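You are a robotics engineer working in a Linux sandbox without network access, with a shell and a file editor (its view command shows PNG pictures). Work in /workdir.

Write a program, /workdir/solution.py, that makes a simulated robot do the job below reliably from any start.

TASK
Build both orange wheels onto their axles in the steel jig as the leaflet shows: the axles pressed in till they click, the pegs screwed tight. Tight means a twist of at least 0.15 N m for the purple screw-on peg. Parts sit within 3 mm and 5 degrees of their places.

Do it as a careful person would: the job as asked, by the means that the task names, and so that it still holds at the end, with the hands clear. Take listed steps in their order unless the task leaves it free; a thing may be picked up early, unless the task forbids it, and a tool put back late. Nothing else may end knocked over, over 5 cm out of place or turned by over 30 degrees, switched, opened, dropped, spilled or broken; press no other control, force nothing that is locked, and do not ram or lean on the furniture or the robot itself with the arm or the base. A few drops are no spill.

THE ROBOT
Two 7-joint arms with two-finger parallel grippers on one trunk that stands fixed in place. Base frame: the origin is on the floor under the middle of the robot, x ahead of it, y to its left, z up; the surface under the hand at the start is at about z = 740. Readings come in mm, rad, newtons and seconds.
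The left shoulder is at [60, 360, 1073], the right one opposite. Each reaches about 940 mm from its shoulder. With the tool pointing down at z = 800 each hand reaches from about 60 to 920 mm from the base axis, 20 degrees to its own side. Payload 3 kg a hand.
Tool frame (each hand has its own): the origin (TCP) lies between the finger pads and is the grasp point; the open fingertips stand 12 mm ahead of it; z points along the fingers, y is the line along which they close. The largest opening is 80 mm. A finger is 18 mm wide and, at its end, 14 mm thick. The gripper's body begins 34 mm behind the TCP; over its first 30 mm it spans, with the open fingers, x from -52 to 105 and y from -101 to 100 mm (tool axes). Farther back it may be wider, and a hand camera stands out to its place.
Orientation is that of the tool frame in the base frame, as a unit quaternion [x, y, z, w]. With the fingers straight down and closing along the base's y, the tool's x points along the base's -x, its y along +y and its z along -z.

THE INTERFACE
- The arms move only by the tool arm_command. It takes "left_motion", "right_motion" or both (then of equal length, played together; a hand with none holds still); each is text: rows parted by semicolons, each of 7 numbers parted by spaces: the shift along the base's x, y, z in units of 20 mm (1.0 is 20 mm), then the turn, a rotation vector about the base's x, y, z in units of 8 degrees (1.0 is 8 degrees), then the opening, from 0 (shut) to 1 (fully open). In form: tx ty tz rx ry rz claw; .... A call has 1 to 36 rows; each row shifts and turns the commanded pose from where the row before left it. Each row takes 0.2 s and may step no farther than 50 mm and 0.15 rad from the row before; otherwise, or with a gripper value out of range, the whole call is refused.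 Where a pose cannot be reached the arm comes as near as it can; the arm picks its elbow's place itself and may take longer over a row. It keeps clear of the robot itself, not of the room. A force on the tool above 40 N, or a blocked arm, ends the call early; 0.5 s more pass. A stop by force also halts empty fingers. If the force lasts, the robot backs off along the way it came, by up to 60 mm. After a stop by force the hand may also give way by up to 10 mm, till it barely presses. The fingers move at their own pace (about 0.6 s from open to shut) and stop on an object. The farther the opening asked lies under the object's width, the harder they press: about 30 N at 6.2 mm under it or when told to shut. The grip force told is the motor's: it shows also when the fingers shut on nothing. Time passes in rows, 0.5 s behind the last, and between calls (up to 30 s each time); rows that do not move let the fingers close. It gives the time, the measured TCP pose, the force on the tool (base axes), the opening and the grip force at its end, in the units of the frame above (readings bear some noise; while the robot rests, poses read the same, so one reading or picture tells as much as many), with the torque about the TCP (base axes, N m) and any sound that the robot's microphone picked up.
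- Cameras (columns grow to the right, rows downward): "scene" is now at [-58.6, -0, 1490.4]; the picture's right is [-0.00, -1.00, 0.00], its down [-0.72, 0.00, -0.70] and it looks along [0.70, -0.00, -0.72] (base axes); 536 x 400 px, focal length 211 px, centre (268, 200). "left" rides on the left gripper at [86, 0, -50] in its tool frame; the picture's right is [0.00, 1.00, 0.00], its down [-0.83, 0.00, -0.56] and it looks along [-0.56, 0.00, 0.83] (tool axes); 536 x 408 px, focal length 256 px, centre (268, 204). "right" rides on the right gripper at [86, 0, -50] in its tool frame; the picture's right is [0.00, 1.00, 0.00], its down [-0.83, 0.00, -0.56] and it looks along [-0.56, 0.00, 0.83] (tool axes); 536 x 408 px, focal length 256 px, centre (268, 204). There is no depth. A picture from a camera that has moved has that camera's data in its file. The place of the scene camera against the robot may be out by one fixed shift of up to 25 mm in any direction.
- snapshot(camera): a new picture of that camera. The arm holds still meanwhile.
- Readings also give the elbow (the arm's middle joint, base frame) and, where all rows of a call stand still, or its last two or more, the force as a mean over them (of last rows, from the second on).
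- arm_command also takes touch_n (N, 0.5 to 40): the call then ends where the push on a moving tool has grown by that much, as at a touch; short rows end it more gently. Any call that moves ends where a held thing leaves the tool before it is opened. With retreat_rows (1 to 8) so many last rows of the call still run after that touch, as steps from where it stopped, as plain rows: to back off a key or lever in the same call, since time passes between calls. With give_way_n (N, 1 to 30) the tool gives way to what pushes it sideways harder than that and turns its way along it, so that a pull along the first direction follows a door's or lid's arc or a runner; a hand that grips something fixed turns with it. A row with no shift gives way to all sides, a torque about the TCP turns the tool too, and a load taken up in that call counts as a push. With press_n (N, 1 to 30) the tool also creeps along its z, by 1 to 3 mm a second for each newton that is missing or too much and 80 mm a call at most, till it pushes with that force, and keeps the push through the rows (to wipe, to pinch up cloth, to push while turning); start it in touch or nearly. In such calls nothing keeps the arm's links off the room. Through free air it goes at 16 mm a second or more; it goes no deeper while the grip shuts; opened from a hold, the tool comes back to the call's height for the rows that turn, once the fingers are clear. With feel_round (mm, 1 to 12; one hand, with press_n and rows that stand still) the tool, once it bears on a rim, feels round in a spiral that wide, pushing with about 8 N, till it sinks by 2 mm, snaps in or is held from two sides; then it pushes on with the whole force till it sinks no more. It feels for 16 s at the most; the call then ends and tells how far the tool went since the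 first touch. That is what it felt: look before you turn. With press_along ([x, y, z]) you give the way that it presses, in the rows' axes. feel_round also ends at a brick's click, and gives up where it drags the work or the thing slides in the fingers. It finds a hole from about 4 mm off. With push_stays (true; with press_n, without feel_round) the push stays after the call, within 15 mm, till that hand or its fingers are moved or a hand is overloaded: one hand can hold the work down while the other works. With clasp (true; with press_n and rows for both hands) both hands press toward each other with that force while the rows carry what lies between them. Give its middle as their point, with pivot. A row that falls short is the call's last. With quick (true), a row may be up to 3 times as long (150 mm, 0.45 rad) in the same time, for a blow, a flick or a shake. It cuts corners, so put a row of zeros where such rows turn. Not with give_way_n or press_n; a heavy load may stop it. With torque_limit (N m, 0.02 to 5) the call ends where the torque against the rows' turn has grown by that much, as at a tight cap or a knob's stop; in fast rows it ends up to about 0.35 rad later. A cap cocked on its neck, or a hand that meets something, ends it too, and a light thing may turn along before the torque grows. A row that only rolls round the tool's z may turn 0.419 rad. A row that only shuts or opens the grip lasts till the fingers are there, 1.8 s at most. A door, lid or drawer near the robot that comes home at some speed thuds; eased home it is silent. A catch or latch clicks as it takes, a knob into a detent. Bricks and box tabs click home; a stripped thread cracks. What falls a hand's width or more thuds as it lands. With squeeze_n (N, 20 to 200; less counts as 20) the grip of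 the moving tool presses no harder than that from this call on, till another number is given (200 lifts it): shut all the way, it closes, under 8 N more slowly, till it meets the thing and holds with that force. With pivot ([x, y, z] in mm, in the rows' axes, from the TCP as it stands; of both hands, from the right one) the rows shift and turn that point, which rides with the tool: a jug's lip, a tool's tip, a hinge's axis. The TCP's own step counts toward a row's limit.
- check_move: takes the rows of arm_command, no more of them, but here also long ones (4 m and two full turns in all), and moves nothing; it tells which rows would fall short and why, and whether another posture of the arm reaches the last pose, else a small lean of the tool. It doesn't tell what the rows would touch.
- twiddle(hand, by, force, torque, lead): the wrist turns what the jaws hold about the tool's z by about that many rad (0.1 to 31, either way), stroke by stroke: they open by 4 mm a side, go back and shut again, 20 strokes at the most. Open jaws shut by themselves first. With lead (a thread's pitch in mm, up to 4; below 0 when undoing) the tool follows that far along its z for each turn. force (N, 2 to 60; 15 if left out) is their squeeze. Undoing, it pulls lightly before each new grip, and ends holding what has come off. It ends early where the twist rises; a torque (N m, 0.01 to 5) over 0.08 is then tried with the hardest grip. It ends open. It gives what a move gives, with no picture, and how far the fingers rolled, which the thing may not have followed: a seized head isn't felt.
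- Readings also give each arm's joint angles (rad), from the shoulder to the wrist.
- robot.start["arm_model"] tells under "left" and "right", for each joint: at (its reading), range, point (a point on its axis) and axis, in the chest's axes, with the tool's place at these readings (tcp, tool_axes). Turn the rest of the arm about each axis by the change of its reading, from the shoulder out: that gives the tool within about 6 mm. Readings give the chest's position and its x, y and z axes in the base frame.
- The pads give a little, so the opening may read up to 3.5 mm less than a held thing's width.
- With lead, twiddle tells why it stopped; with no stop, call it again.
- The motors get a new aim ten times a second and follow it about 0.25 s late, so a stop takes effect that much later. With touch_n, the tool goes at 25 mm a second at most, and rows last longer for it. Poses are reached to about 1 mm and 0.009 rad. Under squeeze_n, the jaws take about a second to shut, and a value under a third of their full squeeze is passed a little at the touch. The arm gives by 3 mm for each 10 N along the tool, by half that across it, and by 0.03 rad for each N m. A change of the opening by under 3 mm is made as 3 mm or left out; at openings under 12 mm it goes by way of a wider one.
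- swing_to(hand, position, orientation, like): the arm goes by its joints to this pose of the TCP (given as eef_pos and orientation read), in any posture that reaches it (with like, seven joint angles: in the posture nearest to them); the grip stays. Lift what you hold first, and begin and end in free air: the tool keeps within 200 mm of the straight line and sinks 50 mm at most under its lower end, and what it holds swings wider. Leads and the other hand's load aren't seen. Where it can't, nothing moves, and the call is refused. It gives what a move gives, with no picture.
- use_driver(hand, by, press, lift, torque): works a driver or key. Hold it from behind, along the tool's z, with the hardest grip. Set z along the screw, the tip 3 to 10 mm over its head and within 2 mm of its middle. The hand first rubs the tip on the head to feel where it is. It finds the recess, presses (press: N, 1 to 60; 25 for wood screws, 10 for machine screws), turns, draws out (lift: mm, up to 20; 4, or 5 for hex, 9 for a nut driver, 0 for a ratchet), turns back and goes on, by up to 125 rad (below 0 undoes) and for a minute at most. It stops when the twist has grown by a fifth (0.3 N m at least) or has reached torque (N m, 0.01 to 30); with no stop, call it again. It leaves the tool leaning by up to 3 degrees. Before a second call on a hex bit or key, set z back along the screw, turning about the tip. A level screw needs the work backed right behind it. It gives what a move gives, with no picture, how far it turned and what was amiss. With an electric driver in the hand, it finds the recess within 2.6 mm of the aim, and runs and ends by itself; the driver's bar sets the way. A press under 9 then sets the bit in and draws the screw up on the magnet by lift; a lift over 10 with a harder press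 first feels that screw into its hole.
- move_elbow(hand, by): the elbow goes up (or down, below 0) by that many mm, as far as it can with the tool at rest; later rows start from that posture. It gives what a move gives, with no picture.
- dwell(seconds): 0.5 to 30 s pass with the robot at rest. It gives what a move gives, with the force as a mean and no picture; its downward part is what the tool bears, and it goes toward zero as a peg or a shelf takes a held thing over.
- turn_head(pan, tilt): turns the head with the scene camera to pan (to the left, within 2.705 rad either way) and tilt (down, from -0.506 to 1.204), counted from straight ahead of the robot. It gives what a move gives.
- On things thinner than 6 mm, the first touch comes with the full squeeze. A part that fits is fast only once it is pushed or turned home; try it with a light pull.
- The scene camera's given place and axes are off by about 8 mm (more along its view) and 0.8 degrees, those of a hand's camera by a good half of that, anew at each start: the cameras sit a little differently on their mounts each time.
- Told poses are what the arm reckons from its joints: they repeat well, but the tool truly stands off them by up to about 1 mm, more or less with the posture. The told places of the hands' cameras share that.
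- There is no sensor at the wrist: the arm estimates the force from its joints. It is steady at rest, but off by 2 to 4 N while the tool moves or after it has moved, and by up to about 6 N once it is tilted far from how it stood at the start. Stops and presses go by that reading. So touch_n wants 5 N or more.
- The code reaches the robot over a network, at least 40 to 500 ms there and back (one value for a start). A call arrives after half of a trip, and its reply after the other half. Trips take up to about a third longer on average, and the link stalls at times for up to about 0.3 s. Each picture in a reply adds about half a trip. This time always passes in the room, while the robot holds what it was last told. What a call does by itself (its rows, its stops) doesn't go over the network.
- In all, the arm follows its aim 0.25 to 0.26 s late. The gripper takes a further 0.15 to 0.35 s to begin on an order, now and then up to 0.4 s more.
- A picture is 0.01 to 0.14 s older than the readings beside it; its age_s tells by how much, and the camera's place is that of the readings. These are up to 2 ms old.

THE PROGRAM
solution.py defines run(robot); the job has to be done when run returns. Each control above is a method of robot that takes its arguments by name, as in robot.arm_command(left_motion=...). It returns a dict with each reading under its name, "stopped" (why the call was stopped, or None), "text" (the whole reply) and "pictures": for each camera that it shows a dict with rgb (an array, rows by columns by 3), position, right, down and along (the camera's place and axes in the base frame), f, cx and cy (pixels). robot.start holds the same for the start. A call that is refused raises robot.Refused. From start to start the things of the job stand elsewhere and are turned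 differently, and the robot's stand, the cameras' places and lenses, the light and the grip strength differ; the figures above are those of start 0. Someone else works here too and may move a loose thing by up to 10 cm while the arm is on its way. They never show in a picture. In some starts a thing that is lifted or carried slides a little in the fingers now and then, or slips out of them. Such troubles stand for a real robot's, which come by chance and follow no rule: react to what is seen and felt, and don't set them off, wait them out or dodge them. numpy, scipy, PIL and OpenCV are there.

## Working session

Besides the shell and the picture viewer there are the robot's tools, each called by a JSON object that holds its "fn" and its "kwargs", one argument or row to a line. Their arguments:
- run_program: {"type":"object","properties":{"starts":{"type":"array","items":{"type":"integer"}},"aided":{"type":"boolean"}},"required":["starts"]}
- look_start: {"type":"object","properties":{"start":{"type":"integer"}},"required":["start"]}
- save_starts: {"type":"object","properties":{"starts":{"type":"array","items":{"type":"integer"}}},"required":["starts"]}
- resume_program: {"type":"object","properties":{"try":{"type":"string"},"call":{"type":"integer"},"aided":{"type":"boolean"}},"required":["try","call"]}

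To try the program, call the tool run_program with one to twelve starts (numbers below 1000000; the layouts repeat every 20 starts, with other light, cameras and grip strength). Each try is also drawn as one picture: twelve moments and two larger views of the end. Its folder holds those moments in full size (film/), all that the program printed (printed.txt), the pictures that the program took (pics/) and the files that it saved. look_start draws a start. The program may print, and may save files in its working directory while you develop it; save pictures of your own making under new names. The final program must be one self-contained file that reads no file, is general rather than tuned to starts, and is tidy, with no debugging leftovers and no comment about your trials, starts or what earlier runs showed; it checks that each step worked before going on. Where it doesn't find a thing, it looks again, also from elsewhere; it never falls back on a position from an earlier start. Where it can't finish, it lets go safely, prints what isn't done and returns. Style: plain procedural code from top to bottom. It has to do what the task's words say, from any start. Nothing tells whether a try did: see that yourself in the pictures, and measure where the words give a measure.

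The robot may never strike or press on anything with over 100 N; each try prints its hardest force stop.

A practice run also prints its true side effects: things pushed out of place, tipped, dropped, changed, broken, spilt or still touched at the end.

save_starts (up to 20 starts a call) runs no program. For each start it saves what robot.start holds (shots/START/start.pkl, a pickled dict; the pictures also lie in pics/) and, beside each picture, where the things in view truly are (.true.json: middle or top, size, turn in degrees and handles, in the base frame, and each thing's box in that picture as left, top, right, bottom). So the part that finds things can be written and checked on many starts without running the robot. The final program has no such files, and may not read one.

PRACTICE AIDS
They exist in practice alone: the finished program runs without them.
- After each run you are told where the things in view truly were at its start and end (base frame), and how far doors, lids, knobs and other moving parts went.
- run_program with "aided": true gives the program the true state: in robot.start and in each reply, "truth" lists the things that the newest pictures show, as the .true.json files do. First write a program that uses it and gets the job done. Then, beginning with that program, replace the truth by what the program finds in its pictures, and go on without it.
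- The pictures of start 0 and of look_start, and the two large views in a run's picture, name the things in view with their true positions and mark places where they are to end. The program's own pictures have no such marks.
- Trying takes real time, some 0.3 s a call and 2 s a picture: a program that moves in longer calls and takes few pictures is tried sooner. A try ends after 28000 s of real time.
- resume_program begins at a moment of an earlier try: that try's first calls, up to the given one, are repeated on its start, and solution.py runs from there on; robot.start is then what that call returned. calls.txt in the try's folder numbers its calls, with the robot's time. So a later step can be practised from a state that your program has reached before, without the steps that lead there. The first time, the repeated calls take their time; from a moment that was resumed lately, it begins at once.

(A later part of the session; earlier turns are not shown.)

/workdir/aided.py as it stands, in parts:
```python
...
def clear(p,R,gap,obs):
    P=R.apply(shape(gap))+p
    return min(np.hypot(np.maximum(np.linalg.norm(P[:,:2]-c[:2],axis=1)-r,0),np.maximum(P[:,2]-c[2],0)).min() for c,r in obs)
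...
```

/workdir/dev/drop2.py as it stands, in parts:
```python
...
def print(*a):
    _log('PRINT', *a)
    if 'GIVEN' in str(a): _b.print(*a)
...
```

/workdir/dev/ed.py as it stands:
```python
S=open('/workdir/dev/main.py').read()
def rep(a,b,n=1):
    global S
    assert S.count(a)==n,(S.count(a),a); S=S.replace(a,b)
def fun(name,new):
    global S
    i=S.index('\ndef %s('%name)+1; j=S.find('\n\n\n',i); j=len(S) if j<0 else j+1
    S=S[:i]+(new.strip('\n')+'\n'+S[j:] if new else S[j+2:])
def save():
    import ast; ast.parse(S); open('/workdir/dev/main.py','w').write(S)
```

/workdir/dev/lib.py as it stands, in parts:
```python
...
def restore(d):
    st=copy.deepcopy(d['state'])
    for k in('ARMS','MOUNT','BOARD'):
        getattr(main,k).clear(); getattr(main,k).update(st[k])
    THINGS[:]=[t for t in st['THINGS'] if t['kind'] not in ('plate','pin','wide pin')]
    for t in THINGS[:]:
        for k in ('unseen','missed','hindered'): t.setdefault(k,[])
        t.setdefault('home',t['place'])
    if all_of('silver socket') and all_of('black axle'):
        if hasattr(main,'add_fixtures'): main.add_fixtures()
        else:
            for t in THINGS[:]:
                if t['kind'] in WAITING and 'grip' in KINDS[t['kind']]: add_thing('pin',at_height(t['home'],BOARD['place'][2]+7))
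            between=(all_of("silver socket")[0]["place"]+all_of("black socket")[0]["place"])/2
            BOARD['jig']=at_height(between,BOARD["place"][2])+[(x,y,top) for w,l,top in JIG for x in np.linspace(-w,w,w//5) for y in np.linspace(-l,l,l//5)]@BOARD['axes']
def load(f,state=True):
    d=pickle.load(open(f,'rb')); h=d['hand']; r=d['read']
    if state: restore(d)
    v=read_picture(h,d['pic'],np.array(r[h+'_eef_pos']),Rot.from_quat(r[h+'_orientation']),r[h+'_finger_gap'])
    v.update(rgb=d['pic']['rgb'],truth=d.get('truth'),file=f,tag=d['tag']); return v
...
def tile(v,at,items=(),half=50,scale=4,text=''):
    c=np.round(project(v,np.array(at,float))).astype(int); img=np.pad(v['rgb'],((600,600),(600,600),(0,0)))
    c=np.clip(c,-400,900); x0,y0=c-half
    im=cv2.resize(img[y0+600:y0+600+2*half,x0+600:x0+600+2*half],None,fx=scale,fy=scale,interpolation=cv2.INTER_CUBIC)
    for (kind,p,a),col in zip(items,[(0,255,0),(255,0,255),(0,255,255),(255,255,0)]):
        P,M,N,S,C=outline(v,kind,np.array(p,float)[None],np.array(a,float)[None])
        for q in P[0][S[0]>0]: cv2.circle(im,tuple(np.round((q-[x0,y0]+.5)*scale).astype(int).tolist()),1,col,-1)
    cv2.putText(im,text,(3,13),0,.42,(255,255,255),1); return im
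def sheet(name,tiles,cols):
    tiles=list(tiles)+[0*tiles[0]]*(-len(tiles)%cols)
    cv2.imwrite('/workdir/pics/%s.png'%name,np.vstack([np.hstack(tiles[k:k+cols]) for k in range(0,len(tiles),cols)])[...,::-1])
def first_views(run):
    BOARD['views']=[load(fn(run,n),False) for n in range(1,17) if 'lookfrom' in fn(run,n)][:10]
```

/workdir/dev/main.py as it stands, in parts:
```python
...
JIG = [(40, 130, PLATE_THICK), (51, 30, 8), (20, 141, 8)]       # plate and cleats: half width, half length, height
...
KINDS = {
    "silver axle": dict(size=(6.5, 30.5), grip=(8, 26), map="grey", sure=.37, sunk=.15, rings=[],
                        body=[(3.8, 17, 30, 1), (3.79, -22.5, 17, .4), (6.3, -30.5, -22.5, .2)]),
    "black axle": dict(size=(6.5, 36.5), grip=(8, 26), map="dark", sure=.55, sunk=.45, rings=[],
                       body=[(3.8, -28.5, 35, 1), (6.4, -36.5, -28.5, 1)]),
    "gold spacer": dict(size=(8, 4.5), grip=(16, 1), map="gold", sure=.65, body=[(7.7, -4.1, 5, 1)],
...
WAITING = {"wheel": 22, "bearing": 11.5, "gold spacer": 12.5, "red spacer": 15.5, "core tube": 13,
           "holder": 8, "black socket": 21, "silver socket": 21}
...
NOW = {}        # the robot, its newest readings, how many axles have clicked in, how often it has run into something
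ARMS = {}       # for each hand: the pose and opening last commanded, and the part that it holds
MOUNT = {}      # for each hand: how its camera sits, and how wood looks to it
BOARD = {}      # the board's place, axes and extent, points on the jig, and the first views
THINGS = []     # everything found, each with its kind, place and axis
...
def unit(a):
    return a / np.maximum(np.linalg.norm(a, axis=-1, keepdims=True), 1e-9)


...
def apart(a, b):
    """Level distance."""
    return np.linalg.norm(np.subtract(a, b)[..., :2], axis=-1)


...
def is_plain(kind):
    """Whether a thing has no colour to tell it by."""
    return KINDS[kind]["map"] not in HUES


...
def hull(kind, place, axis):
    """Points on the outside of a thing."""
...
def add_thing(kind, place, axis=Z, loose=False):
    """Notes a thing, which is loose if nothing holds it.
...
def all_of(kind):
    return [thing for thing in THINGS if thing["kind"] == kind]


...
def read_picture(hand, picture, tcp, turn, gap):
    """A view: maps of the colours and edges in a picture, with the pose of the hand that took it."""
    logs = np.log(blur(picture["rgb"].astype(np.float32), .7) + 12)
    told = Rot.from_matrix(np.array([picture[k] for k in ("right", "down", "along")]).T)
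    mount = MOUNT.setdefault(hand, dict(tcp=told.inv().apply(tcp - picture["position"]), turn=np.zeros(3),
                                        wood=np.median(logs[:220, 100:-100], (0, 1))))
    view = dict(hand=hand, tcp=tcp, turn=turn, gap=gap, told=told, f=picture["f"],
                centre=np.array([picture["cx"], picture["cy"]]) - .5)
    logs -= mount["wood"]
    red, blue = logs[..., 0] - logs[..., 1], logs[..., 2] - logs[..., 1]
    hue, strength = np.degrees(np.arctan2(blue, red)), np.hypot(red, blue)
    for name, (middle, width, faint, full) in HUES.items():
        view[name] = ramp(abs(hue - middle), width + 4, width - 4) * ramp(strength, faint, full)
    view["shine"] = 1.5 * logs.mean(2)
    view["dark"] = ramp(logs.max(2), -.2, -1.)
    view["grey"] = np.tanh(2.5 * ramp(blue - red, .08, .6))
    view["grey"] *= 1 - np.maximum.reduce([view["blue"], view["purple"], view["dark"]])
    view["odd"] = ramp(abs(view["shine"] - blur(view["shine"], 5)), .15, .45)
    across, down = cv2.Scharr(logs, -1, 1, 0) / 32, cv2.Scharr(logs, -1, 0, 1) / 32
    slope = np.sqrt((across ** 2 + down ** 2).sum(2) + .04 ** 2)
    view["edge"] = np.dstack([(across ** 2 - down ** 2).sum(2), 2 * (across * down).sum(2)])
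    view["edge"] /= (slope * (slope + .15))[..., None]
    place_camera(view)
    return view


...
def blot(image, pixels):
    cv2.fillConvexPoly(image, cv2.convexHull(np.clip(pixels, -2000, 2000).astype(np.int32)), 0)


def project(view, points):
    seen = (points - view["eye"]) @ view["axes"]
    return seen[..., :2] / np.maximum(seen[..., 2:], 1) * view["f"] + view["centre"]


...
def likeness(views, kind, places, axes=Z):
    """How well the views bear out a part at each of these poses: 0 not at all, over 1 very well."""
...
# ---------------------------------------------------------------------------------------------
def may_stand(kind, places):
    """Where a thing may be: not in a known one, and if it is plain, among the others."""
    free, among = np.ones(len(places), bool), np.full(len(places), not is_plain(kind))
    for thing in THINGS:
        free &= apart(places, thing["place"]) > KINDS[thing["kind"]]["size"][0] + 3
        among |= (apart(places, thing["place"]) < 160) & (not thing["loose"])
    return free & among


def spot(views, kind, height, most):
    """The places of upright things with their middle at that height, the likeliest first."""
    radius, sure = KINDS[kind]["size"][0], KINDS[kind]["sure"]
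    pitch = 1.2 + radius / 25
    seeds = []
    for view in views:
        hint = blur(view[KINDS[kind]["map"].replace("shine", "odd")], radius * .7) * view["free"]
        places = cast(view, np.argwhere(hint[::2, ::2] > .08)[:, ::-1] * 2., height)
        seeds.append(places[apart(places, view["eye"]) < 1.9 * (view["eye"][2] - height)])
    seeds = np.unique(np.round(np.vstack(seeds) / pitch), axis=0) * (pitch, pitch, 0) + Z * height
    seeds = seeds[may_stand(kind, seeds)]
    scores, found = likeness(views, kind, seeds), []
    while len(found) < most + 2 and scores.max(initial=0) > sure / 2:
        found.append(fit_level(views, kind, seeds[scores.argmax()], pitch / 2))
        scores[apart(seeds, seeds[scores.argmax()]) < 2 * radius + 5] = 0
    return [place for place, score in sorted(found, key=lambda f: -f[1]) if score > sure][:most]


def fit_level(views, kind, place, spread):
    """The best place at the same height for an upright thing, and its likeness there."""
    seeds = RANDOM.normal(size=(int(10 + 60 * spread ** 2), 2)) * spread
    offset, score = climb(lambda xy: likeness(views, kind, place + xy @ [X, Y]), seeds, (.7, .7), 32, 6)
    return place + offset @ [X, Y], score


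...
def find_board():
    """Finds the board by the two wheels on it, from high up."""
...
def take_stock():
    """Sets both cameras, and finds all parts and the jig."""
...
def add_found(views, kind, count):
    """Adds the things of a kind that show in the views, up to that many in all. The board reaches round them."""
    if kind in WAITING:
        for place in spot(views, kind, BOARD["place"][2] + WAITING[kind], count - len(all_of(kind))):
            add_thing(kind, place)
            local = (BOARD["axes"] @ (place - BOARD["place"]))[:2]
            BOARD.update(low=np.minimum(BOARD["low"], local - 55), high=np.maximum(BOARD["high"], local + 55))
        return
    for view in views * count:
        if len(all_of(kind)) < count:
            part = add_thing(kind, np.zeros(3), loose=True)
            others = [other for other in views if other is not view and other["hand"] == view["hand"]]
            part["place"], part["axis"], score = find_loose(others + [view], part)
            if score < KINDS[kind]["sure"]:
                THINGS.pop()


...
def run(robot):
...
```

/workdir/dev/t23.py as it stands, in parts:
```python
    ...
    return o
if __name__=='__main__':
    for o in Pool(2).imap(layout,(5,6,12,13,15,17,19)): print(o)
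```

```bash
cd /workdir/dev && export OMP_NUM_THREADS=1 OPENBLAS_NUM_THREADS=1; cat > stock.py <<'E'
# replays find_board + take_stock from the pictures of a run
from lib import *
import json
from PIL import Image
_look,_travel=main.look,main.travel
CAM=Rot.from_matrix(np.array([[0,1,0],[-.827,0,-.5622],[-.5622,0,.827]]).T)
def pics(run):
    for f in sorted(glob.glob('/workdir/runs/%s/pics/*.json'%run)):
        if '/000_' in f: continue
        p=json.load(open(f)); p['rgb']=np.array(Image.open(f[:-4]+'png').convert('RGB')); p['position']=np.array(p['position'])
        turn=Rot.from_matrix(np.array([p[k] for k in('right','down','along')]).T)*CAM.inv()
        yield f.split('_')[-1][:-5],p,p['position']-turn.apply([86,0,-50]),turn
def replay(run):
    for k in (NOW,ARMS,MOUNT,BOARD,THINGS): k.clear()
    it=pics(run); used=[]
    def look(hand):
        h,p,tcp,turn=next(it); v=read_picture(h,p,tcp,turn,79.8); v['rgb']=p['rgb']; used.append(v); return v
    main.look=look; main.travel=lambda *a,**k:None; main.park=lambda h:None
    main.find_board(); main.take_stock(); return used
if __name__=='__main__':
    V=replay(sys.argv[1]); print(len(V),BOARD['place'],MOUNT)
    for t in THINGS:
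        if 'pin' not in t['kind']: print(t['kind'],t['place'],'%.2f'%likeness(BOARD['views'],t['kind'],t['place'],t['axis'])[0],end='; ')
    p=np.array([666,156,BOARD['place'][2]+21]); print(); print('true',fit_level(BOARD['views'],'silver socket',p,1),fit_level(BOARD['views'][:10],'silver socket',p,1))
    q=all_of('silver socket')[0]['place']; T=[]
    for at in (p,q):
        T+=[tile(v,at,[('silver socket',at,Z)],35,3,'%d %.2f'%(k,likeness([v],'silver socket',at)[0])) for k,v in enumerate(BOARD['views']) if (abs(project(v,at)-v['centre'])<v['centre']).all()]
    sheet('sock',T,6)
E
python stock.py 028_start208
```

```text
12 [796.2  85.7 752.1] {'left': {'tcp': array([-1.7, 40.8, 91.6]), 'turn': array([-0., -0.,  0.]), 'wood': array([4.9, 4.6, 4.3], dtype=float32)}, 'right': {'tcp': array([-2.4, 41.6, 96.8]), 'turn': array([-0., -0., -0.]), 'wood': array([4.9, 4.8, 4.4], dtype=float32)}}
wheel [795.6 366.5 774.1] 1.22; wheel [ 795.8 -195.3  774.1] 1.19; bearing [ 621.2 -180.1  763.6] 1.15; bearing [620.3 351.5 763.6] 0.98; bearing [ 621.2 -110.2  763.6] 0.94; bearing [620.3 281.  763.6] 0.93; gold spacer [695.2 281.5 764.6] 1.21; gold spacer [ 695.8 -110.1  764.6] 1.12; red spacer [695.5 351.5 767.6] 1.21; red spacer [ 695.9 -180.1  767.6] 1.10; peg [674.7 434.  775.6] 1.10; peg [ 824.4 -292.2  774.2] 1.20; black socket [666.   15.2 773.1] 1.10; holder [801.1 245.9 760.1] 1.18; holder [801.  -75.2 760.1] 0.96; silver socket [ 844.1 -299.   773.1] 0.76; core tube [ 621.  -250.3  765.1] 1.07; core tube [620.1 421.8 765.1] 0.96; silver axle [801.  -75.2 782.6] 0.30; black axle [801.1 245.9 788.6] 0.66; 
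true (array([665.1, 155.3, 773.1]), np.float64(0.6449117417101033)) (array([665.1, 155.3, 773.1]), np.float64(0.6450151939921771))
```

View /workdir/pics/sock.png

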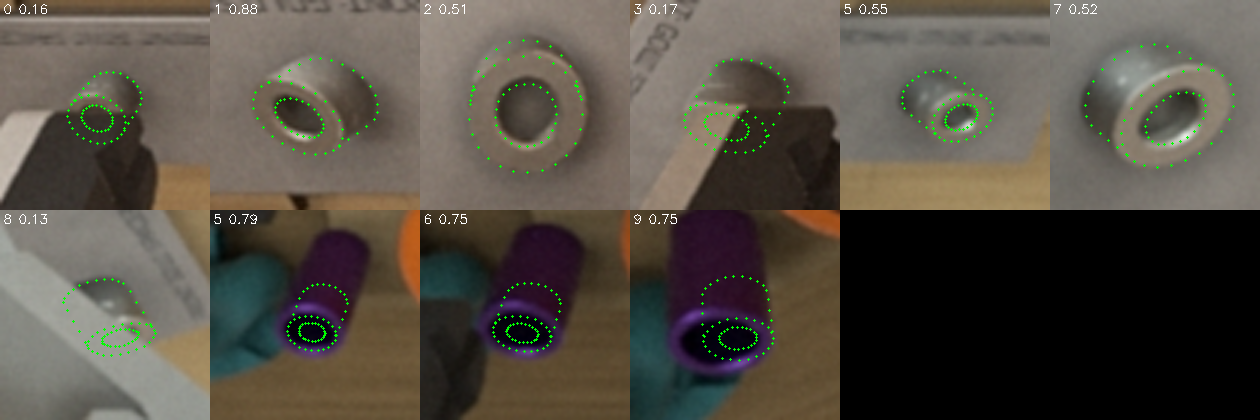

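```bash
cd /workdir/dev && export OMP_NUM_THREADS=1 OPENBLAS_NUM_THREADS=1; python - <<'E'
from ed import *
fun('may_stand','''def may_stand(kind, places):
    """Where a thing may be: not in a known one, and if it is plain, among the others."""
    free, among = np.ones(len(places), bool), np.full(len(places), not is_plain(kind))
    for thing in THINGS:
        free &= apart(places, thing["place"]) > KINDS[thing["kind"]]["size"][0] + 3
        among |= (apart(places, thing["place"]) < 160) & (not thing["loose"])
    if "socket" in kind:                # they stand side by side on the jig, in the middle of the board
        among &= abs((places - BOARD["place"]) @ BOARD["axes"][1]) < JIG[0][1]
        for other in all_of("black socket"):
            among &= abs((places - other["place"]) @ BOARD["axes"][0]) < JIG[0][0] / 2
    return free & among


def without_known(view):
    """A view in which the known things are masked, so that no piece of them passes for something else."""
    view = dict(view, free=view["free"].copy())
    for thing in THINGS:
        blot(view["free"], project(view, hull(thing["kind"], thing["place"], thing["axis"])))
    return view
''')
rep('''    pitch = 1.2 + radius / 25
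    seeds = []
''','''    pitch, seeds = 1.2 + radius / 25, []
    if is_plain(kind):
        views = [without_known(view) for view in views]
''')
save()
E
sed -n '/^def may_stand/,/^def fit_level/p' main.py | tail -32
cat > margins.py <<'E'
from stock import *
from multiprocessing import Pool
_fit=main.fit_level; REC=[]
def fit(views,kind,place,spread):
    r=_fit(views,kind,place,spread)
    if len(views)>5: REC.append((kind,*r))
    return r
main.fit_level=fit
_fl=main.find_loose
def fl(views,part):
    r=_fl(views,part); REC.append(('peg',r[0],r[2])); return r
main.find_loose=fl
REL={'wheel':[(0,280)],'bearing':[(-175,195),(-175,265)],'gold spacer':[(-100,195)],'red spacer':[(-100,265)],'core tube':[(-175,335)],'holder':[(5,160)]}
def one(run):
    REC.clear()
    try: V=replay(run)
    except Exception as e: return run,repr(e)
    out={'n':len(V)}; b=np.mean([t['place'] for t in all_of('wheel')],0)
    for kind in list(REL)+['black socket','silver socket']:
        want=[(x,y*s) for x,y in REL[kind] for s in(1,-1)] if kind in REL else [(-130,70 if 'silver' in kind else -70)]
        ok=lambda p:min(np.hypot(*(p[:2]-b[:2]-w)) for w in want)<5
        out[kind]=(min([s for k,p,s in REC if k==kind and ok(p)],default=0),max([s for k,p,s in REC if k==kind and not ok(p)],default=0),all(ok(t['place']) for t in all_of(kind)))
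    out['peg']=sorted(s for k,p,s in REC if k=='peg' and s>.65)
    return run,out
runs={}
for d in sorted(os.listdir('/workdir/runs')):
    if d[:3]>=sys.argv[1]: runs[d.split('start')[1]]=d
with Pool(2) as P: R=P.map(one,list(runs.values()),1)
pickle.dump(R,open('margins.pkl','wb'))
print(len(R),[r for r in R if isinstance(r[1],str)]); R=[r for r in R if not isinstance(r[1],str)]
print('extra views',[(r[0][9:],r[1]['n']) for r in R if r[1]['n']>12])
for kind in list(REL)+['black socket','silver socket']:
    print(kind,KINDS[kind]['sure'],'true',['%s:%.2f'%(r[0][9:],r[1][kind][0]) for r in sorted(R,key=lambda r:r[1][kind][0])[:4]],'false',['%s:%.2f/%.2f'%(r[0][9:],r[1][kind][1],r[1][kind][0]) for r in sorted(R,key=lambda r:r[1][kind][0]-r[1][kind][1])[:3]],'wrong',[r[0] for r in R if not r[1][kind][2]])
print('peg',['%s:%.2f'%(r[0][9:],r[1]['peg'][0]) for r in sorted(R,key=lambda r:r[1]['peg'][0])[:6]])
E
python margins.py 016 | tr -d "'"
```

```text
            among &= abs((places - other["place"]) @ BOARD["axes"][0]) < JIG[0][0] / 2
    return free & among


def without_known(view):
    """A view in which the known things are masked, so that no piece of them passes for something else."""
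    view = dict(view, free=view["free"].copy())
    for thing in THINGS:
        blot(view["free"], project(view, hull(thing["kind"], thing["place"], thing["axis"])))
    return view


def spot(views, kind, height, most):
    """The places of upright things with their middle at that height, the likeliest first."""
    radius, sure = KINDS[kind]["size"][0], KINDS[kind]["sure"]
    pitch, seeds = 1.2 + radius / 25, []
    if is_plain(kind):
        views = [without_known(view) for view in views]
    for view in views:
        hint = blur(view[KINDS[kind]["map"].replace("shine", "odd")], radius * .7) * view["free"]
        places = cast(view, np.argwhere(hint[::2, ::2] > .08)[:, ::-1] * 2., height)
        seeds.append(places[apart(places, view["eye"]) < 1.9 * (view["eye"][2] - height)])
    seeds = np.unique(np.round(np.vstack(seeds) / pitch), axis=0) * (pitch, pitch, 0) + Z * height
    seeds = seeds[may_stand(kind, seeds)]
    scores, found = likeness(views, kind, seeds), []
    while len(found) < most + 2 and scores.max(initial=0) > sure / 2:
        found.append(fit_level(views, kind, seeds[scores.argmax()], pitch / 2))
        scores[apart(seeds, seeds[scores.argmax()]) < 2 * radius + 5] = 0
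    return [place for place, score in sorted(found, key=lambda f: -f[1]) if score > sure][:most]


def fit_level(views, kind, place, spread):
Still running in the background as job /tmp/bash_jobs.1000/3310e01a25a1 (pid 11033).
```

```bash
tail -11 /tmp/bash_jobs.1000/3310e01a25a1/stdout | cut -c1-420; tail -3 /tmp/bash_jobs.1000/3310e01a25a1/stderr
```

```text
73 [(020_start113, StopIteration()), (027_start185, StopIteration()), (024_start195, "Trouble(a holder is not to be seen)"), (024_start200, "Trouble(a holder is not to be seen)")]
extra views [(105, 14), (116, 13), (198, 13)]
wheel 0.65 true [115:1.09, 155:1.09, 205:1.13, 117:1.16] false [115:0.00/1.09, 155:0.00/1.09, 205:0.00/1.13] wrong []
bearing 0.6 true [115:0.75, 181:0.82, 197:0.86, 133:0.86] false [115:0.00/0.75, 181:0.00/0.82, 197:0.00/0.86] wrong []
gold spacer 0.65 true [198:1.02, 205:1.05, 159:1.09, 155:1.09] false [198:0.00/1.02, 205:0.00/1.05, 159:0.00/1.09] wrong []
red spacer 0.65 true [205:1.03, 155:1.08, 104:1.08, 117:1.08] false [205:0.00/1.03, 155:0.00/1.08, 104:0.00/1.08] wrong []
core tube 0.65 true [117:0.66, 182:0.74, 198:0.77, 155:0.81] false [198:0.76/0.77, 117:0.60/0.66, 183:0.77/0.85] wrong []
holder 0.7 true [116:0.68, 198:0.69, 187:0.70, 126:0.73] false [100:0.72/0.78, 116:0.61/0.68, 132:0.74/0.87] wrong []
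black socket 0.7 true [183:0.91, 187:0.93, 197:0.93, 199:0.93] false [120:0.37/1.13, 183:0.00/0.91, 187:0.00/0.93] wrong []
silver socket 0.55 true [184:0.59, 159:0.60, 194:0.61, 103:0.61] false [184:0.00/0.59, 159:0.00/0.60, 194:0.00/0.61] wrong []
peg [105:0.70, 135:0.83, 133:0.89, 212:0.90, 173:0.90, 155:0.90]
```

```bash
cd /workdir/dev && export OMP_NUM_THREADS=1 OPENBLAS_NUM_THREADS=1; python - <<'E'
from ed import *
rep('''def fit_level(views, kind, place, spread):''','''def spot_twins(views, kind, height):
    """The places of two plain things, which bear each other out: the board's halves mirror each other."""
    one, other = (wheel["place"] for wheel in all_of("wheel"))
    across, best, found = unit(one - other), .7 * KINDS[kind]["sure"], []
    for place in spot(views, kind, height, 3):
        twin, score = fit_level(views, kind, place + across * ((one + other - 2 * place) @ across), 1.5)
        if score > best and apart(place, twin) > 50:
            best, found = score, [place, twin]
    return found


def fit_level(views, kind, place, spread):''')
rep('''        for place in spot(views, kind, BOARD["place"][2] + WAITING[kind], count - len(all_of(kind))):
            add_thing(kind, place)
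''','''        height, missing = BOARD["place"][2] + WAITING[kind], count - len(all_of(kind))
        twins = is_plain(kind) and count == 2
        for place in spot_twins(views, kind, height) if twins else spot(views, kind, height, missing):
            add_thing(kind, place)
''')
save()
E
cat > margins2.py <<'E'
from lib import *
from multiprocessing import Pool
REL={'holder':(5,160),'core tube':(-175,335)}
_fit=main.fit_level; REC=[]
def fit(views,kind,place,spread):
    r=_fit(views,kind,place,spread)
    REC.append((spread==1.5,*r)); return r
main.fit_level=fit
def one(run):
    f=[f for f in sorted(glob.glob('/workdir/runs/%s/s0*.pkl'%run)) if 'look' not in f.split('/')[-1] or 'closely' in f][2]
    load(f); first_views(run); V=BOARD['views']
    THINGS[:]=[t for t in THINGS if t['kind'] in('wheel','bearing','gold spacer','red spacer','peg','black socket')]
    b=np.mean([t['place'] for t in all_of('wheel')],0); out={}
    for kind,n in (('holder',2),('silver socket',1),('core tube',2)):
        REC.clear(); main.add_found(V,kind,n)
        if n==1: out['sock']=len(all_of(kind))==1 and np.hypot(*(all_of(kind)[0]['place'][:2]-b[:2]-(-130,70)))<3; continue
        x,y=REL[kind]; err=lambda p:np.hypot(p[0]-b[0]-x,abs(p[1]-b[1])-y)
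        out[kind]=(max([s for t,p,s in REC if not t and err(p)<4],default=0),max([s for t,p,s in REC if t and err(p)<4],default=0),max([s for t,p,s in REC if t and err(p)>4],default=0),max([err(t['place']) for t in all_of(kind)],default=99))
    return run[9:],out
runs={}
for d in sorted(os.listdir('/workdir/runs')):
    if d[:3] in ('016','017','021','022','023','024','025') and os.path.exists('/workdir/runs/%s/log.txt'%d): runs[d.split('start')[1]]=d
with Pool(2) as P: R=P.map(one,list(runs.values()),1)
print(len(R),'socket wrong/missing',[r[0] for r in R if not r[1]['sock']])
for kind in REL:
    for k,(name,sg) in enumerate((('best candidate',1),('true twin',1),('false twin',-1),('error',-1))):
        print(kind,name,['%s:%.2f'%(r[0],r[1][kind][k]) for r in sorted(R,key=lambda r:sg*r[1][kind][k])[:5]])
E
timeout 575 python margins2.py | tr -d "'"
```

```text
numpy/_core/fromnumeric.py:3860: RuntimeWarning: Mean of empty slice.
  return _methods._mean(a, axis=axis, dtype=dtype,
numpy/_core/_methods.py:144: RuntimeWarning: invalid value encountered in scalar divide
  ret = ret.dtype.type(ret / rcount)
multiprocessing.pool.RemoteTraceback: 
"""
Traceback (most recent call last):
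  File "/workdir/dev/margins2.py", line 15, in one
    REC.clear(); main.add_found(V,kind,n)
                 ~~~~~~~~~~~~~~^^^^^^^^^^
  File "/workdir/dev/main.py", line 838, in add_found
    height, missing = BOARD["place"][2] + WAITING[kind], count - len(all_of(kind))
                      ~~~~~^^^^^^^^^
KeyError: 'place'
"""

The above exception was the direct cause of the following exception:

Traceback (most recent call last):
  File "/workdir/dev/margins2.py", line 23, in <module>
    with Pool(2) as P: R=P.map(one,list(runs.values()),1)
                         ~~~~~^^^^^^^^^^^^^^^^^^^^^^^^^^^
KeyError: 'place'
```

```bash
cd /workdir/dev; cat margins2.py; diff main_028.py main.py
```

```text
from lib import *
from multiprocessing import Pool
REL={'holder':(5,160),'core tube':(-175,335)}
_fit=main.fit_level; REC=[]
def fit(views,kind,place,spread):
    r=_fit(views,kind,place,spread)
    REC.append((spread==1.5,*r)); return r
main.fit_level=fit
def one(run):
    f=[f for f in sorted(glob.glob('/workdir/runs/%s/s0*.pkl'%run)) if 'look' not in f.split('/')[-1] or 'closely' in f][2]
    load(f); first_views(run); V=BOARD['views']
    THINGS[:]=[t for t in THINGS if t['kind'] in('wheel','bearing','gold spacer','red spacer','peg','black socket')]
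    b=np.mean([t['place'] for t in all_of('wheel')],0); out={}
    for kind,n in (('holder',2),('silver socket',1),('core tube',2)):
        REC.clear(); main.add_found(V,kind,n)
        if n==1: out['sock']=len(all_of(kind))==1 and np.hypot(*(all_of(kind)[0]['place'][:2]-b[:2]-(-130,70)))<3; continue
        x,y=REL[kind]; err=lambda p:np.hypot(p[0]-b[0]-x,abs(p[1]-b[1])-y)
        out[kind]=(max([s for t,p,s in REC if not t and err(p)<4],default=0),max([s for t,p,s in REC if t and err(p)<4],default=0),max([s for t,p,s in REC if t and err(p)>4],default=0),max([err(t['place']) for t in all_of(kind)],default=99))
    return run[9:],out
runs={}
for d in sorted(os.listdir('/workdir/runs')):
    if d[:3] in ('016','017','021','022','023','024','025') and os.path.exists('/workdir/runs/%s/log.txt'%d): runs[d.split('start')[1]]=d
with Pool(2) as P: R=P.map(one,list(runs.values()),1)
print(len(R),'socket wrong/missing',[r[0] for r in R if not r[1]['sock']])
for kind in REL:
    for k,(name,sg) in enumerate((('best candidate',1),('true twin',1),('false twin',-1),('error',-1))):
        print(kind,name,['%s:%.2f'%(r[0],r[1][kind][k]) for r in sorted(R,key=lambda r:sg*r[1][kind][k])[:5]])
350a351,354
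>     if "socket" in kind:                # they stand side by side on the jig, in the middle of the board
>         among &= abs((places - BOARD["place"]) @ BOARD["axes"][1]) < JIG[0][1]
>         for other in all_of("black socket"):
>             among &= abs((places - other["place"]) @ BOARD["axes"][0]) < JIG[0][0] / 2
353a358,365
> def without_known(view):
>     """A view in which the known things are masked, so that no piece of them passes for something else."""
>     view = dict(view, free=view["free"].copy())
>     for thing in THINGS:
>         blot(view["free"], project(view, hull(thing["kind"], thing["place"], thing["axis"])))
>     return view
> 
> 
357,358c369,371
<     pitch = 1.2 + radius / 25
<     seeds = []
---
>     pitch, seeds = 1.2 + radius / 25, []
>     if is_plain(kind):
>         views = [without_known(view) for view in views]
371a385,395
> def spot_twins(views, kind, height):
>     """The places of two plain things, which bear each other out: the board's halves mirror each other."""
>     one, other = (wheel["place"] for wheel in all_of("wheel"))
>     across, best, found = unit(one - other), .7 * KINDS[kind]["sure"], []
>     for place in spot(views, kind, height, 3):
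>         twin, score = fit_level(views, kind, place + across * ((one + other - 2 * place) @ across), 1.5)
>         if score > best and apart(place, twin) > 50:
>             best, found = score, [place, twin]
>     return found
> 
> 
814c838,840
<         for place in spot(views, kind, BOARD["place"][2] + WAITING[kind], count - len(all_of(kind))):
---
>         height, missing = BOARD["place"][2] + WAITING[kind], count - len(all_of(kind))
>         twins = is_plain(kind) and count == 2
>         for place in spot_twins(views, kind, height) if twins else spot(views, kind, height, missing):
```

```bash
cd /workdir/dev; cat lib.py; cat stock.py; cat tail.py; ls /workdir; ls /workdir/tries 2>/dev/null | tail -30
```

```text
import sys,os; sys.path.insert(0,'/workdir/dev')
import main,pickle,glob,time,copy
from main import *
cv2.setNumThreads(1)
np.set_printoptions(precision=1,suppress=True,linewidth=220)
def restore(d):
    st=copy.deepcopy(d['state'])
    for k in('ARMS','MOUNT','BOARD'):
        getattr(main,k).clear(); getattr(main,k).update(st[k])
    THINGS[:]=[t for t in st['THINGS'] if t['kind'] not in ('plate','pin','wide pin')]
    for t in THINGS[:]:
        for k in ('unseen','missed','hindered'): t.setdefault(k,[])
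        t.setdefault('home',t['place'])
    if all_of('silver socket') and all_of('black axle'):
        if hasattr(main,'add_fixtures'): main.add_fixtures()
        else:
            for t in THINGS[:]:
                if t['kind'] in WAITING and 'grip' in KINDS[t['kind']]: add_thing('pin',at_height(t['home'],BOARD['place'][2]+7))
            between=(all_of("silver socket")[0]["place"]+all_of("black socket")[0]["place"])/2
            BOARD['jig']=at_height(between,BOARD["place"][2])+[(x,y,top) for w,l,top in JIG for x in np.linspace(-w,w,w//5) for y in np.linspace(-l,l,l//5)]@BOARD['axes']
def load(f,state=True):
    d=pickle.load(open(f,'rb')); h=d['hand']; r=d['read']
    if state: restore(d)
    v=read_picture(h,d['pic'],np.array(r[h+'_eef_pos']),Rot.from_quat(r[h+'_orientation']),r[h+'_finger_gap'])
    v.update(rgb=d['pic']['rgb'],truth=d.get('truth'),file=f,tag=d['tag']); return v
def fn(run,n): return glob.glob('/workdir/runs/%s/s%03d_*.pkl'%(run,n))[0]
def true(v,kind,p=None):
    c=[t for t in (v['truth'] or []) if all(w in t['name'] for w in kind.split()) and (kind!='wheel' or 'scooter' in t['name'])]
    c=[(np.r_[t['centre'][:2],np.mean(t['foot_top_z'])],t['tilt']) for t in c]
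    return c if p is None else min(c,key=lambda t:np.linalg.norm(t[0]-p),default=None)
def tile(v,at,items=(),half=50,scale=4,text=''):
    c=np.round(project(v,np.array(at,float))).astype(int); img=np.pad(v['rgb'],((600,600),(600,600),(0,0)))
    c=np.clip(c,-400,900); x0,y0=c-half
    im=cv2.resize(img[y0+600:y0+600+2*half,x0+600:x0+600+2*half],None,fx=scale,fy=scale,interpolation=cv2.INTER_CUBIC)
    for (kind,p,a),col in zip(items,[(0,255,0),(255,0,255),(0,255,255),(255,255,0)]):
        P,M,N,S,C=outline(v,kind,np.array(p,float)[None],np.array(a,float)[None])
        for q in P[0][S[0]>0]: cv2.circle(im,tuple(np.round((q-[x0,y0]+.5)*scale).astype(int).tolist()),1,col,-1)
    cv2.putText(im,text,(3,13),0,.42,(255,255,255),1); return im
def sheet(name,tiles,cols):
    tiles=list(tiles)+[0*tiles[0]]*(-len(tiles)%cols)
    cv2.imwrite('/workdir/pics/%s.png'%name,np.vstack([np.hstack(tiles[k:k+cols]) for k in range(0,len(tiles),cols)])[...,::-1])
def first_views(run):
    BOARD['views']=[load(fn(run,n),False) for n in range(1,17) if 'lookfrom' in fn(run,n)][:10]
# replays find_board + take_stock from the pictures of a run
from lib import *
import json
from PIL import Image
_look,_travel=main.look,main.travel
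CAM=Rot.from_matrix(np.array([[0,1,0],[-.827,0,-.5622],[-.5622,0,.827]]).T)
def pics(run):
    for f in sorted(glob.glob('/workdir/runs/%s/pics/*.json'%run)):
        if '/000_' in f: continue
        p=json.load(open(f)); p['rgb']=np.array(Image.open(f[:-4]+'png').convert('RGB')); p['position']=np.array(p['position'])
        turn=Rot.from_matrix(np.array([p[k] for k in('right','down','along')]).T)*CAM.inv()
        yield f.split('_')[-1][:-5],p,p['position']-turn.apply([86,0,-50]),turn
def replay(run):
    for k in (NOW,ARMS,MOUNT,BOARD,THINGS): k.clear()
    it=pics(run); used=[]
    def look(hand):
        h,p,tcp,turn=next(it); v=read_picture(h,p,tcp,turn,79.8); v['rgb']=p['rgb']; used.append(v); return v
    main.look=look; main.travel=lambda *a,**k:None; main.park=lambda h:None
    main.find_board(); main.take_stock(); return used
if __name__=='__main__':
    V=replay(sys.argv[1]); print(len(V),BOARD['place'],MOUNT)
    for t in THINGS:
        if 'pin' not in t['kind']: print(t['kind'],t['place'],'%.2f'%likeness(BOARD['views'],t['kind'],t['place'],t['axis'])[0],end='; ')
    p=np.array([666,156,BOARD['place'][2]+21]); print(); print('true',fit_level(BOARD['views'],'silver socket',p,1),fit_level(BOARD['views'][:10],'silver socket',p,1))
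    q=all_of('silver socket')[0]['place']; T=[]
    for at in (p,q):
        T+=[tile(v,at,[('silver socket',at,Z)],35,3,'%d %.2f'%(k,likeness([v],'silver socket',at)[0])) for k,v in enumerate(BOARD['views']) if (abs(project(v,at)-v['centre'])<v['centre']).all()]
    sheet('sock',T,6)


# ---- development only ----
import pickle as _pk, time as _time, traceback as _tb, builtins as _b, sys as _sys
np.set_printoptions(precision=1, suppress=True, linewidth=220)
_D = dict(n=0, calls=0, t=_time.time())
def _log(*a):
    with open('log.txt', 'a') as f: _b.print(*a, file=f)
def print(*a):
    _log('PRINT', *a); _b.print(*a)
def _short(x):
    if isinstance(x, dict):
        return ('<%s %s %s>' % (x['kind'], x['place'], (x['axis'] * 100).round().astype(int)) if 'kind' in x else '<%s %s>' % (x['name'][:6], x['place'][:2]) if 'steps' in x else 'v%s' % x.get('n'))
    if isinstance(x, (list, tuple)): return '(' + ' '.join(_short(y) for y in x) + ')'
    if isinstance(x, (float, np.floating)): return '%.2f' % x
    return str(x)
def _wrap(name, extra=None):
    f = globals()[name]
    def g(*a, **k):
        t = _time.process_time(); before = _short(a)
        if name in ('build_in', 'seek', 'set_down', 'screw_tight', 'push_down', 'draw_aside'): _log('==', name, before)
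        r = f(*a, **k)
        _log('  #', name, before, '->', _short(r), extra(*a) if extra else '', '%.1fs' % (_time.process_time() - t))
        return r
    globals()[name] = g
def _true(v, kind, p):
    c = [t for t in (_D.get('truth') or []) if all(w in t['name'] for w in kind.split()) and (kind != 'wheel' or 'scooter' in t['name'])]
    if not c: return ''
    t = min(c, key=lambda t: np.linalg.norm(t['centre'] - p)); return 'TRUE %s tilt %s' % (np.r_[t['centre'][:2], np.mean(t['foot_top_z'])], t['tilt'])
def _load(v, k=0):
    l = ARMS[v['hand']]['load']; p = v['tcp'] + v['turn'].apply(l['place'])
    return '%s %.1f deg at %s %s' % (l['place'], np.arctan2(l['axis'][0], -l['axis'][2]) / DEG, p, _true(v, l['part']['kind'], p))
for _n, _e in dict(build_in=None, seek=lambda p: _short(p) + _true(0, p['kind'], p['place']), set_down=None, draw_aside=None, screw_tight=None, push_down=None, calibrate=None, find_loose=None, plan_grip=None,
                   locate=lambda v, p: _short(p) + ' %.2f ' % likeness(v, p['kind'], p['place'], p['axis'])[0] + _true(v, p['kind'], p['place']), is_still_there=None, check_load=_load,
                   pick_up=lambda h, p, s: '%s %.1f deg' % (ARMS[h]['load']['place'], np.arctan2(ARMS[h]['load']['axis'][0], -ARMS[h]['load']['axis'][2]) / DEG),
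                   sight_stack=lambda v, s: _short(s) + ' %.2f' % likeness([v], s['mark']['kind'], at_height(s['place'], s['mark']['place'][2]))[0], height_on_axle=None,
                   take_stock=lambda: '%s %s' % (BOARD['place'], [(t['kind'][:8], t['place'].round(1).tolist()) for t in THINGS if t['kind'] not in ('pin', 'plate')])).items():
    _wrap(_n, _e)
_look = look
def look(hand):
    v = _look(hand); v['n'] = _D['n']; return v
class _Robot:
    def __init__(s, robot): s.r = robot; s.start = {k: v for k, v in robot.start.items() if k != 'truth'}; s.Refused = robot.Refused
    def snapshot(s, camera):
        r = s.r.snapshot(camera=camera); _D['n'] += 1; _D['calls'] += 1; _D['truth'] = r.get('truth')
        tag = _sys._getframe(3).f_code.co_name.replace('_', '')
        state = dict(ARMS=ARMS, MOUNT=MOUNT, THINGS=THINGS, BOARD={k: v for k, v in BOARD.items() if k != 'views'})
        _pk.dump(dict(pic=r['pictures'][camera], hand=camera, tag=tag, read={k: v for k, v in NOW['readings'].items() if k != 'pictures'}, truth=r.get('truth'), state=state), open('s%03d_%s.pkl' % (_D['n'], tag), 'wb'))
        return r
    def __getattr__(s, name):
        def call(**k):
            r = getattr(s.r, name)(**k); _D['calls'] += 1
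            h = k.get('hand') or ('left' if 'left_motion' in k else 'right'); p = np.array(r[h + '_eef_pos'])
            l = ARMS[h]['load']; R = Rot.from_quat(r[h + '_orientation'])
            _log(_D['calls'], h[0], {a: b for a, b in k.items() if 'motion' not in a and 'along' not in a and a != 'hand'} or '', p, 'e', p - ARMS[h]['place'], 'F', r[h + '_wrist_force'], 'g', r[h + '_finger_gap'],
                 'foot %s' % (p + R.apply(l['place'] - l['axis'] * KINDS[l['part']['kind']]['size'][1])) if l else '', 'el %d' % r[h + '_elbow'][1], 't', r['time_s'], '%.0f' % (_time.time() - _D['t']),
                 (r['stopped'] or '').split('): ')[-1][:60], *['%s=%s' % (a, r[a]) for a in ('heard', 'fingers rolled', 'strokes') if a in r])
            _pk.dump((_D['calls'], {a: r[a] for a in r if 'joint' in a or 'elbow' in a or 'eef' in a}), open('joints.pkl', 'ab'))
            return r
        return call
_run = run
def run(robot):
    _D['key'] = robot.start['left_eef_pos']; _D['noise'] = int(robot.start['pictures']['scene']['rgb'].sum()); _pk.dump(robot.start['arm_model'], open('model.pkl', 'wb'))
    try: _run(_Robot(robot))
    except Exception: _log(_tb.format_exc()); raise
aided.py
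base.py
crop.py
dev
mont.py
pics
runs
shots
solution.py
start0
tab.py
```

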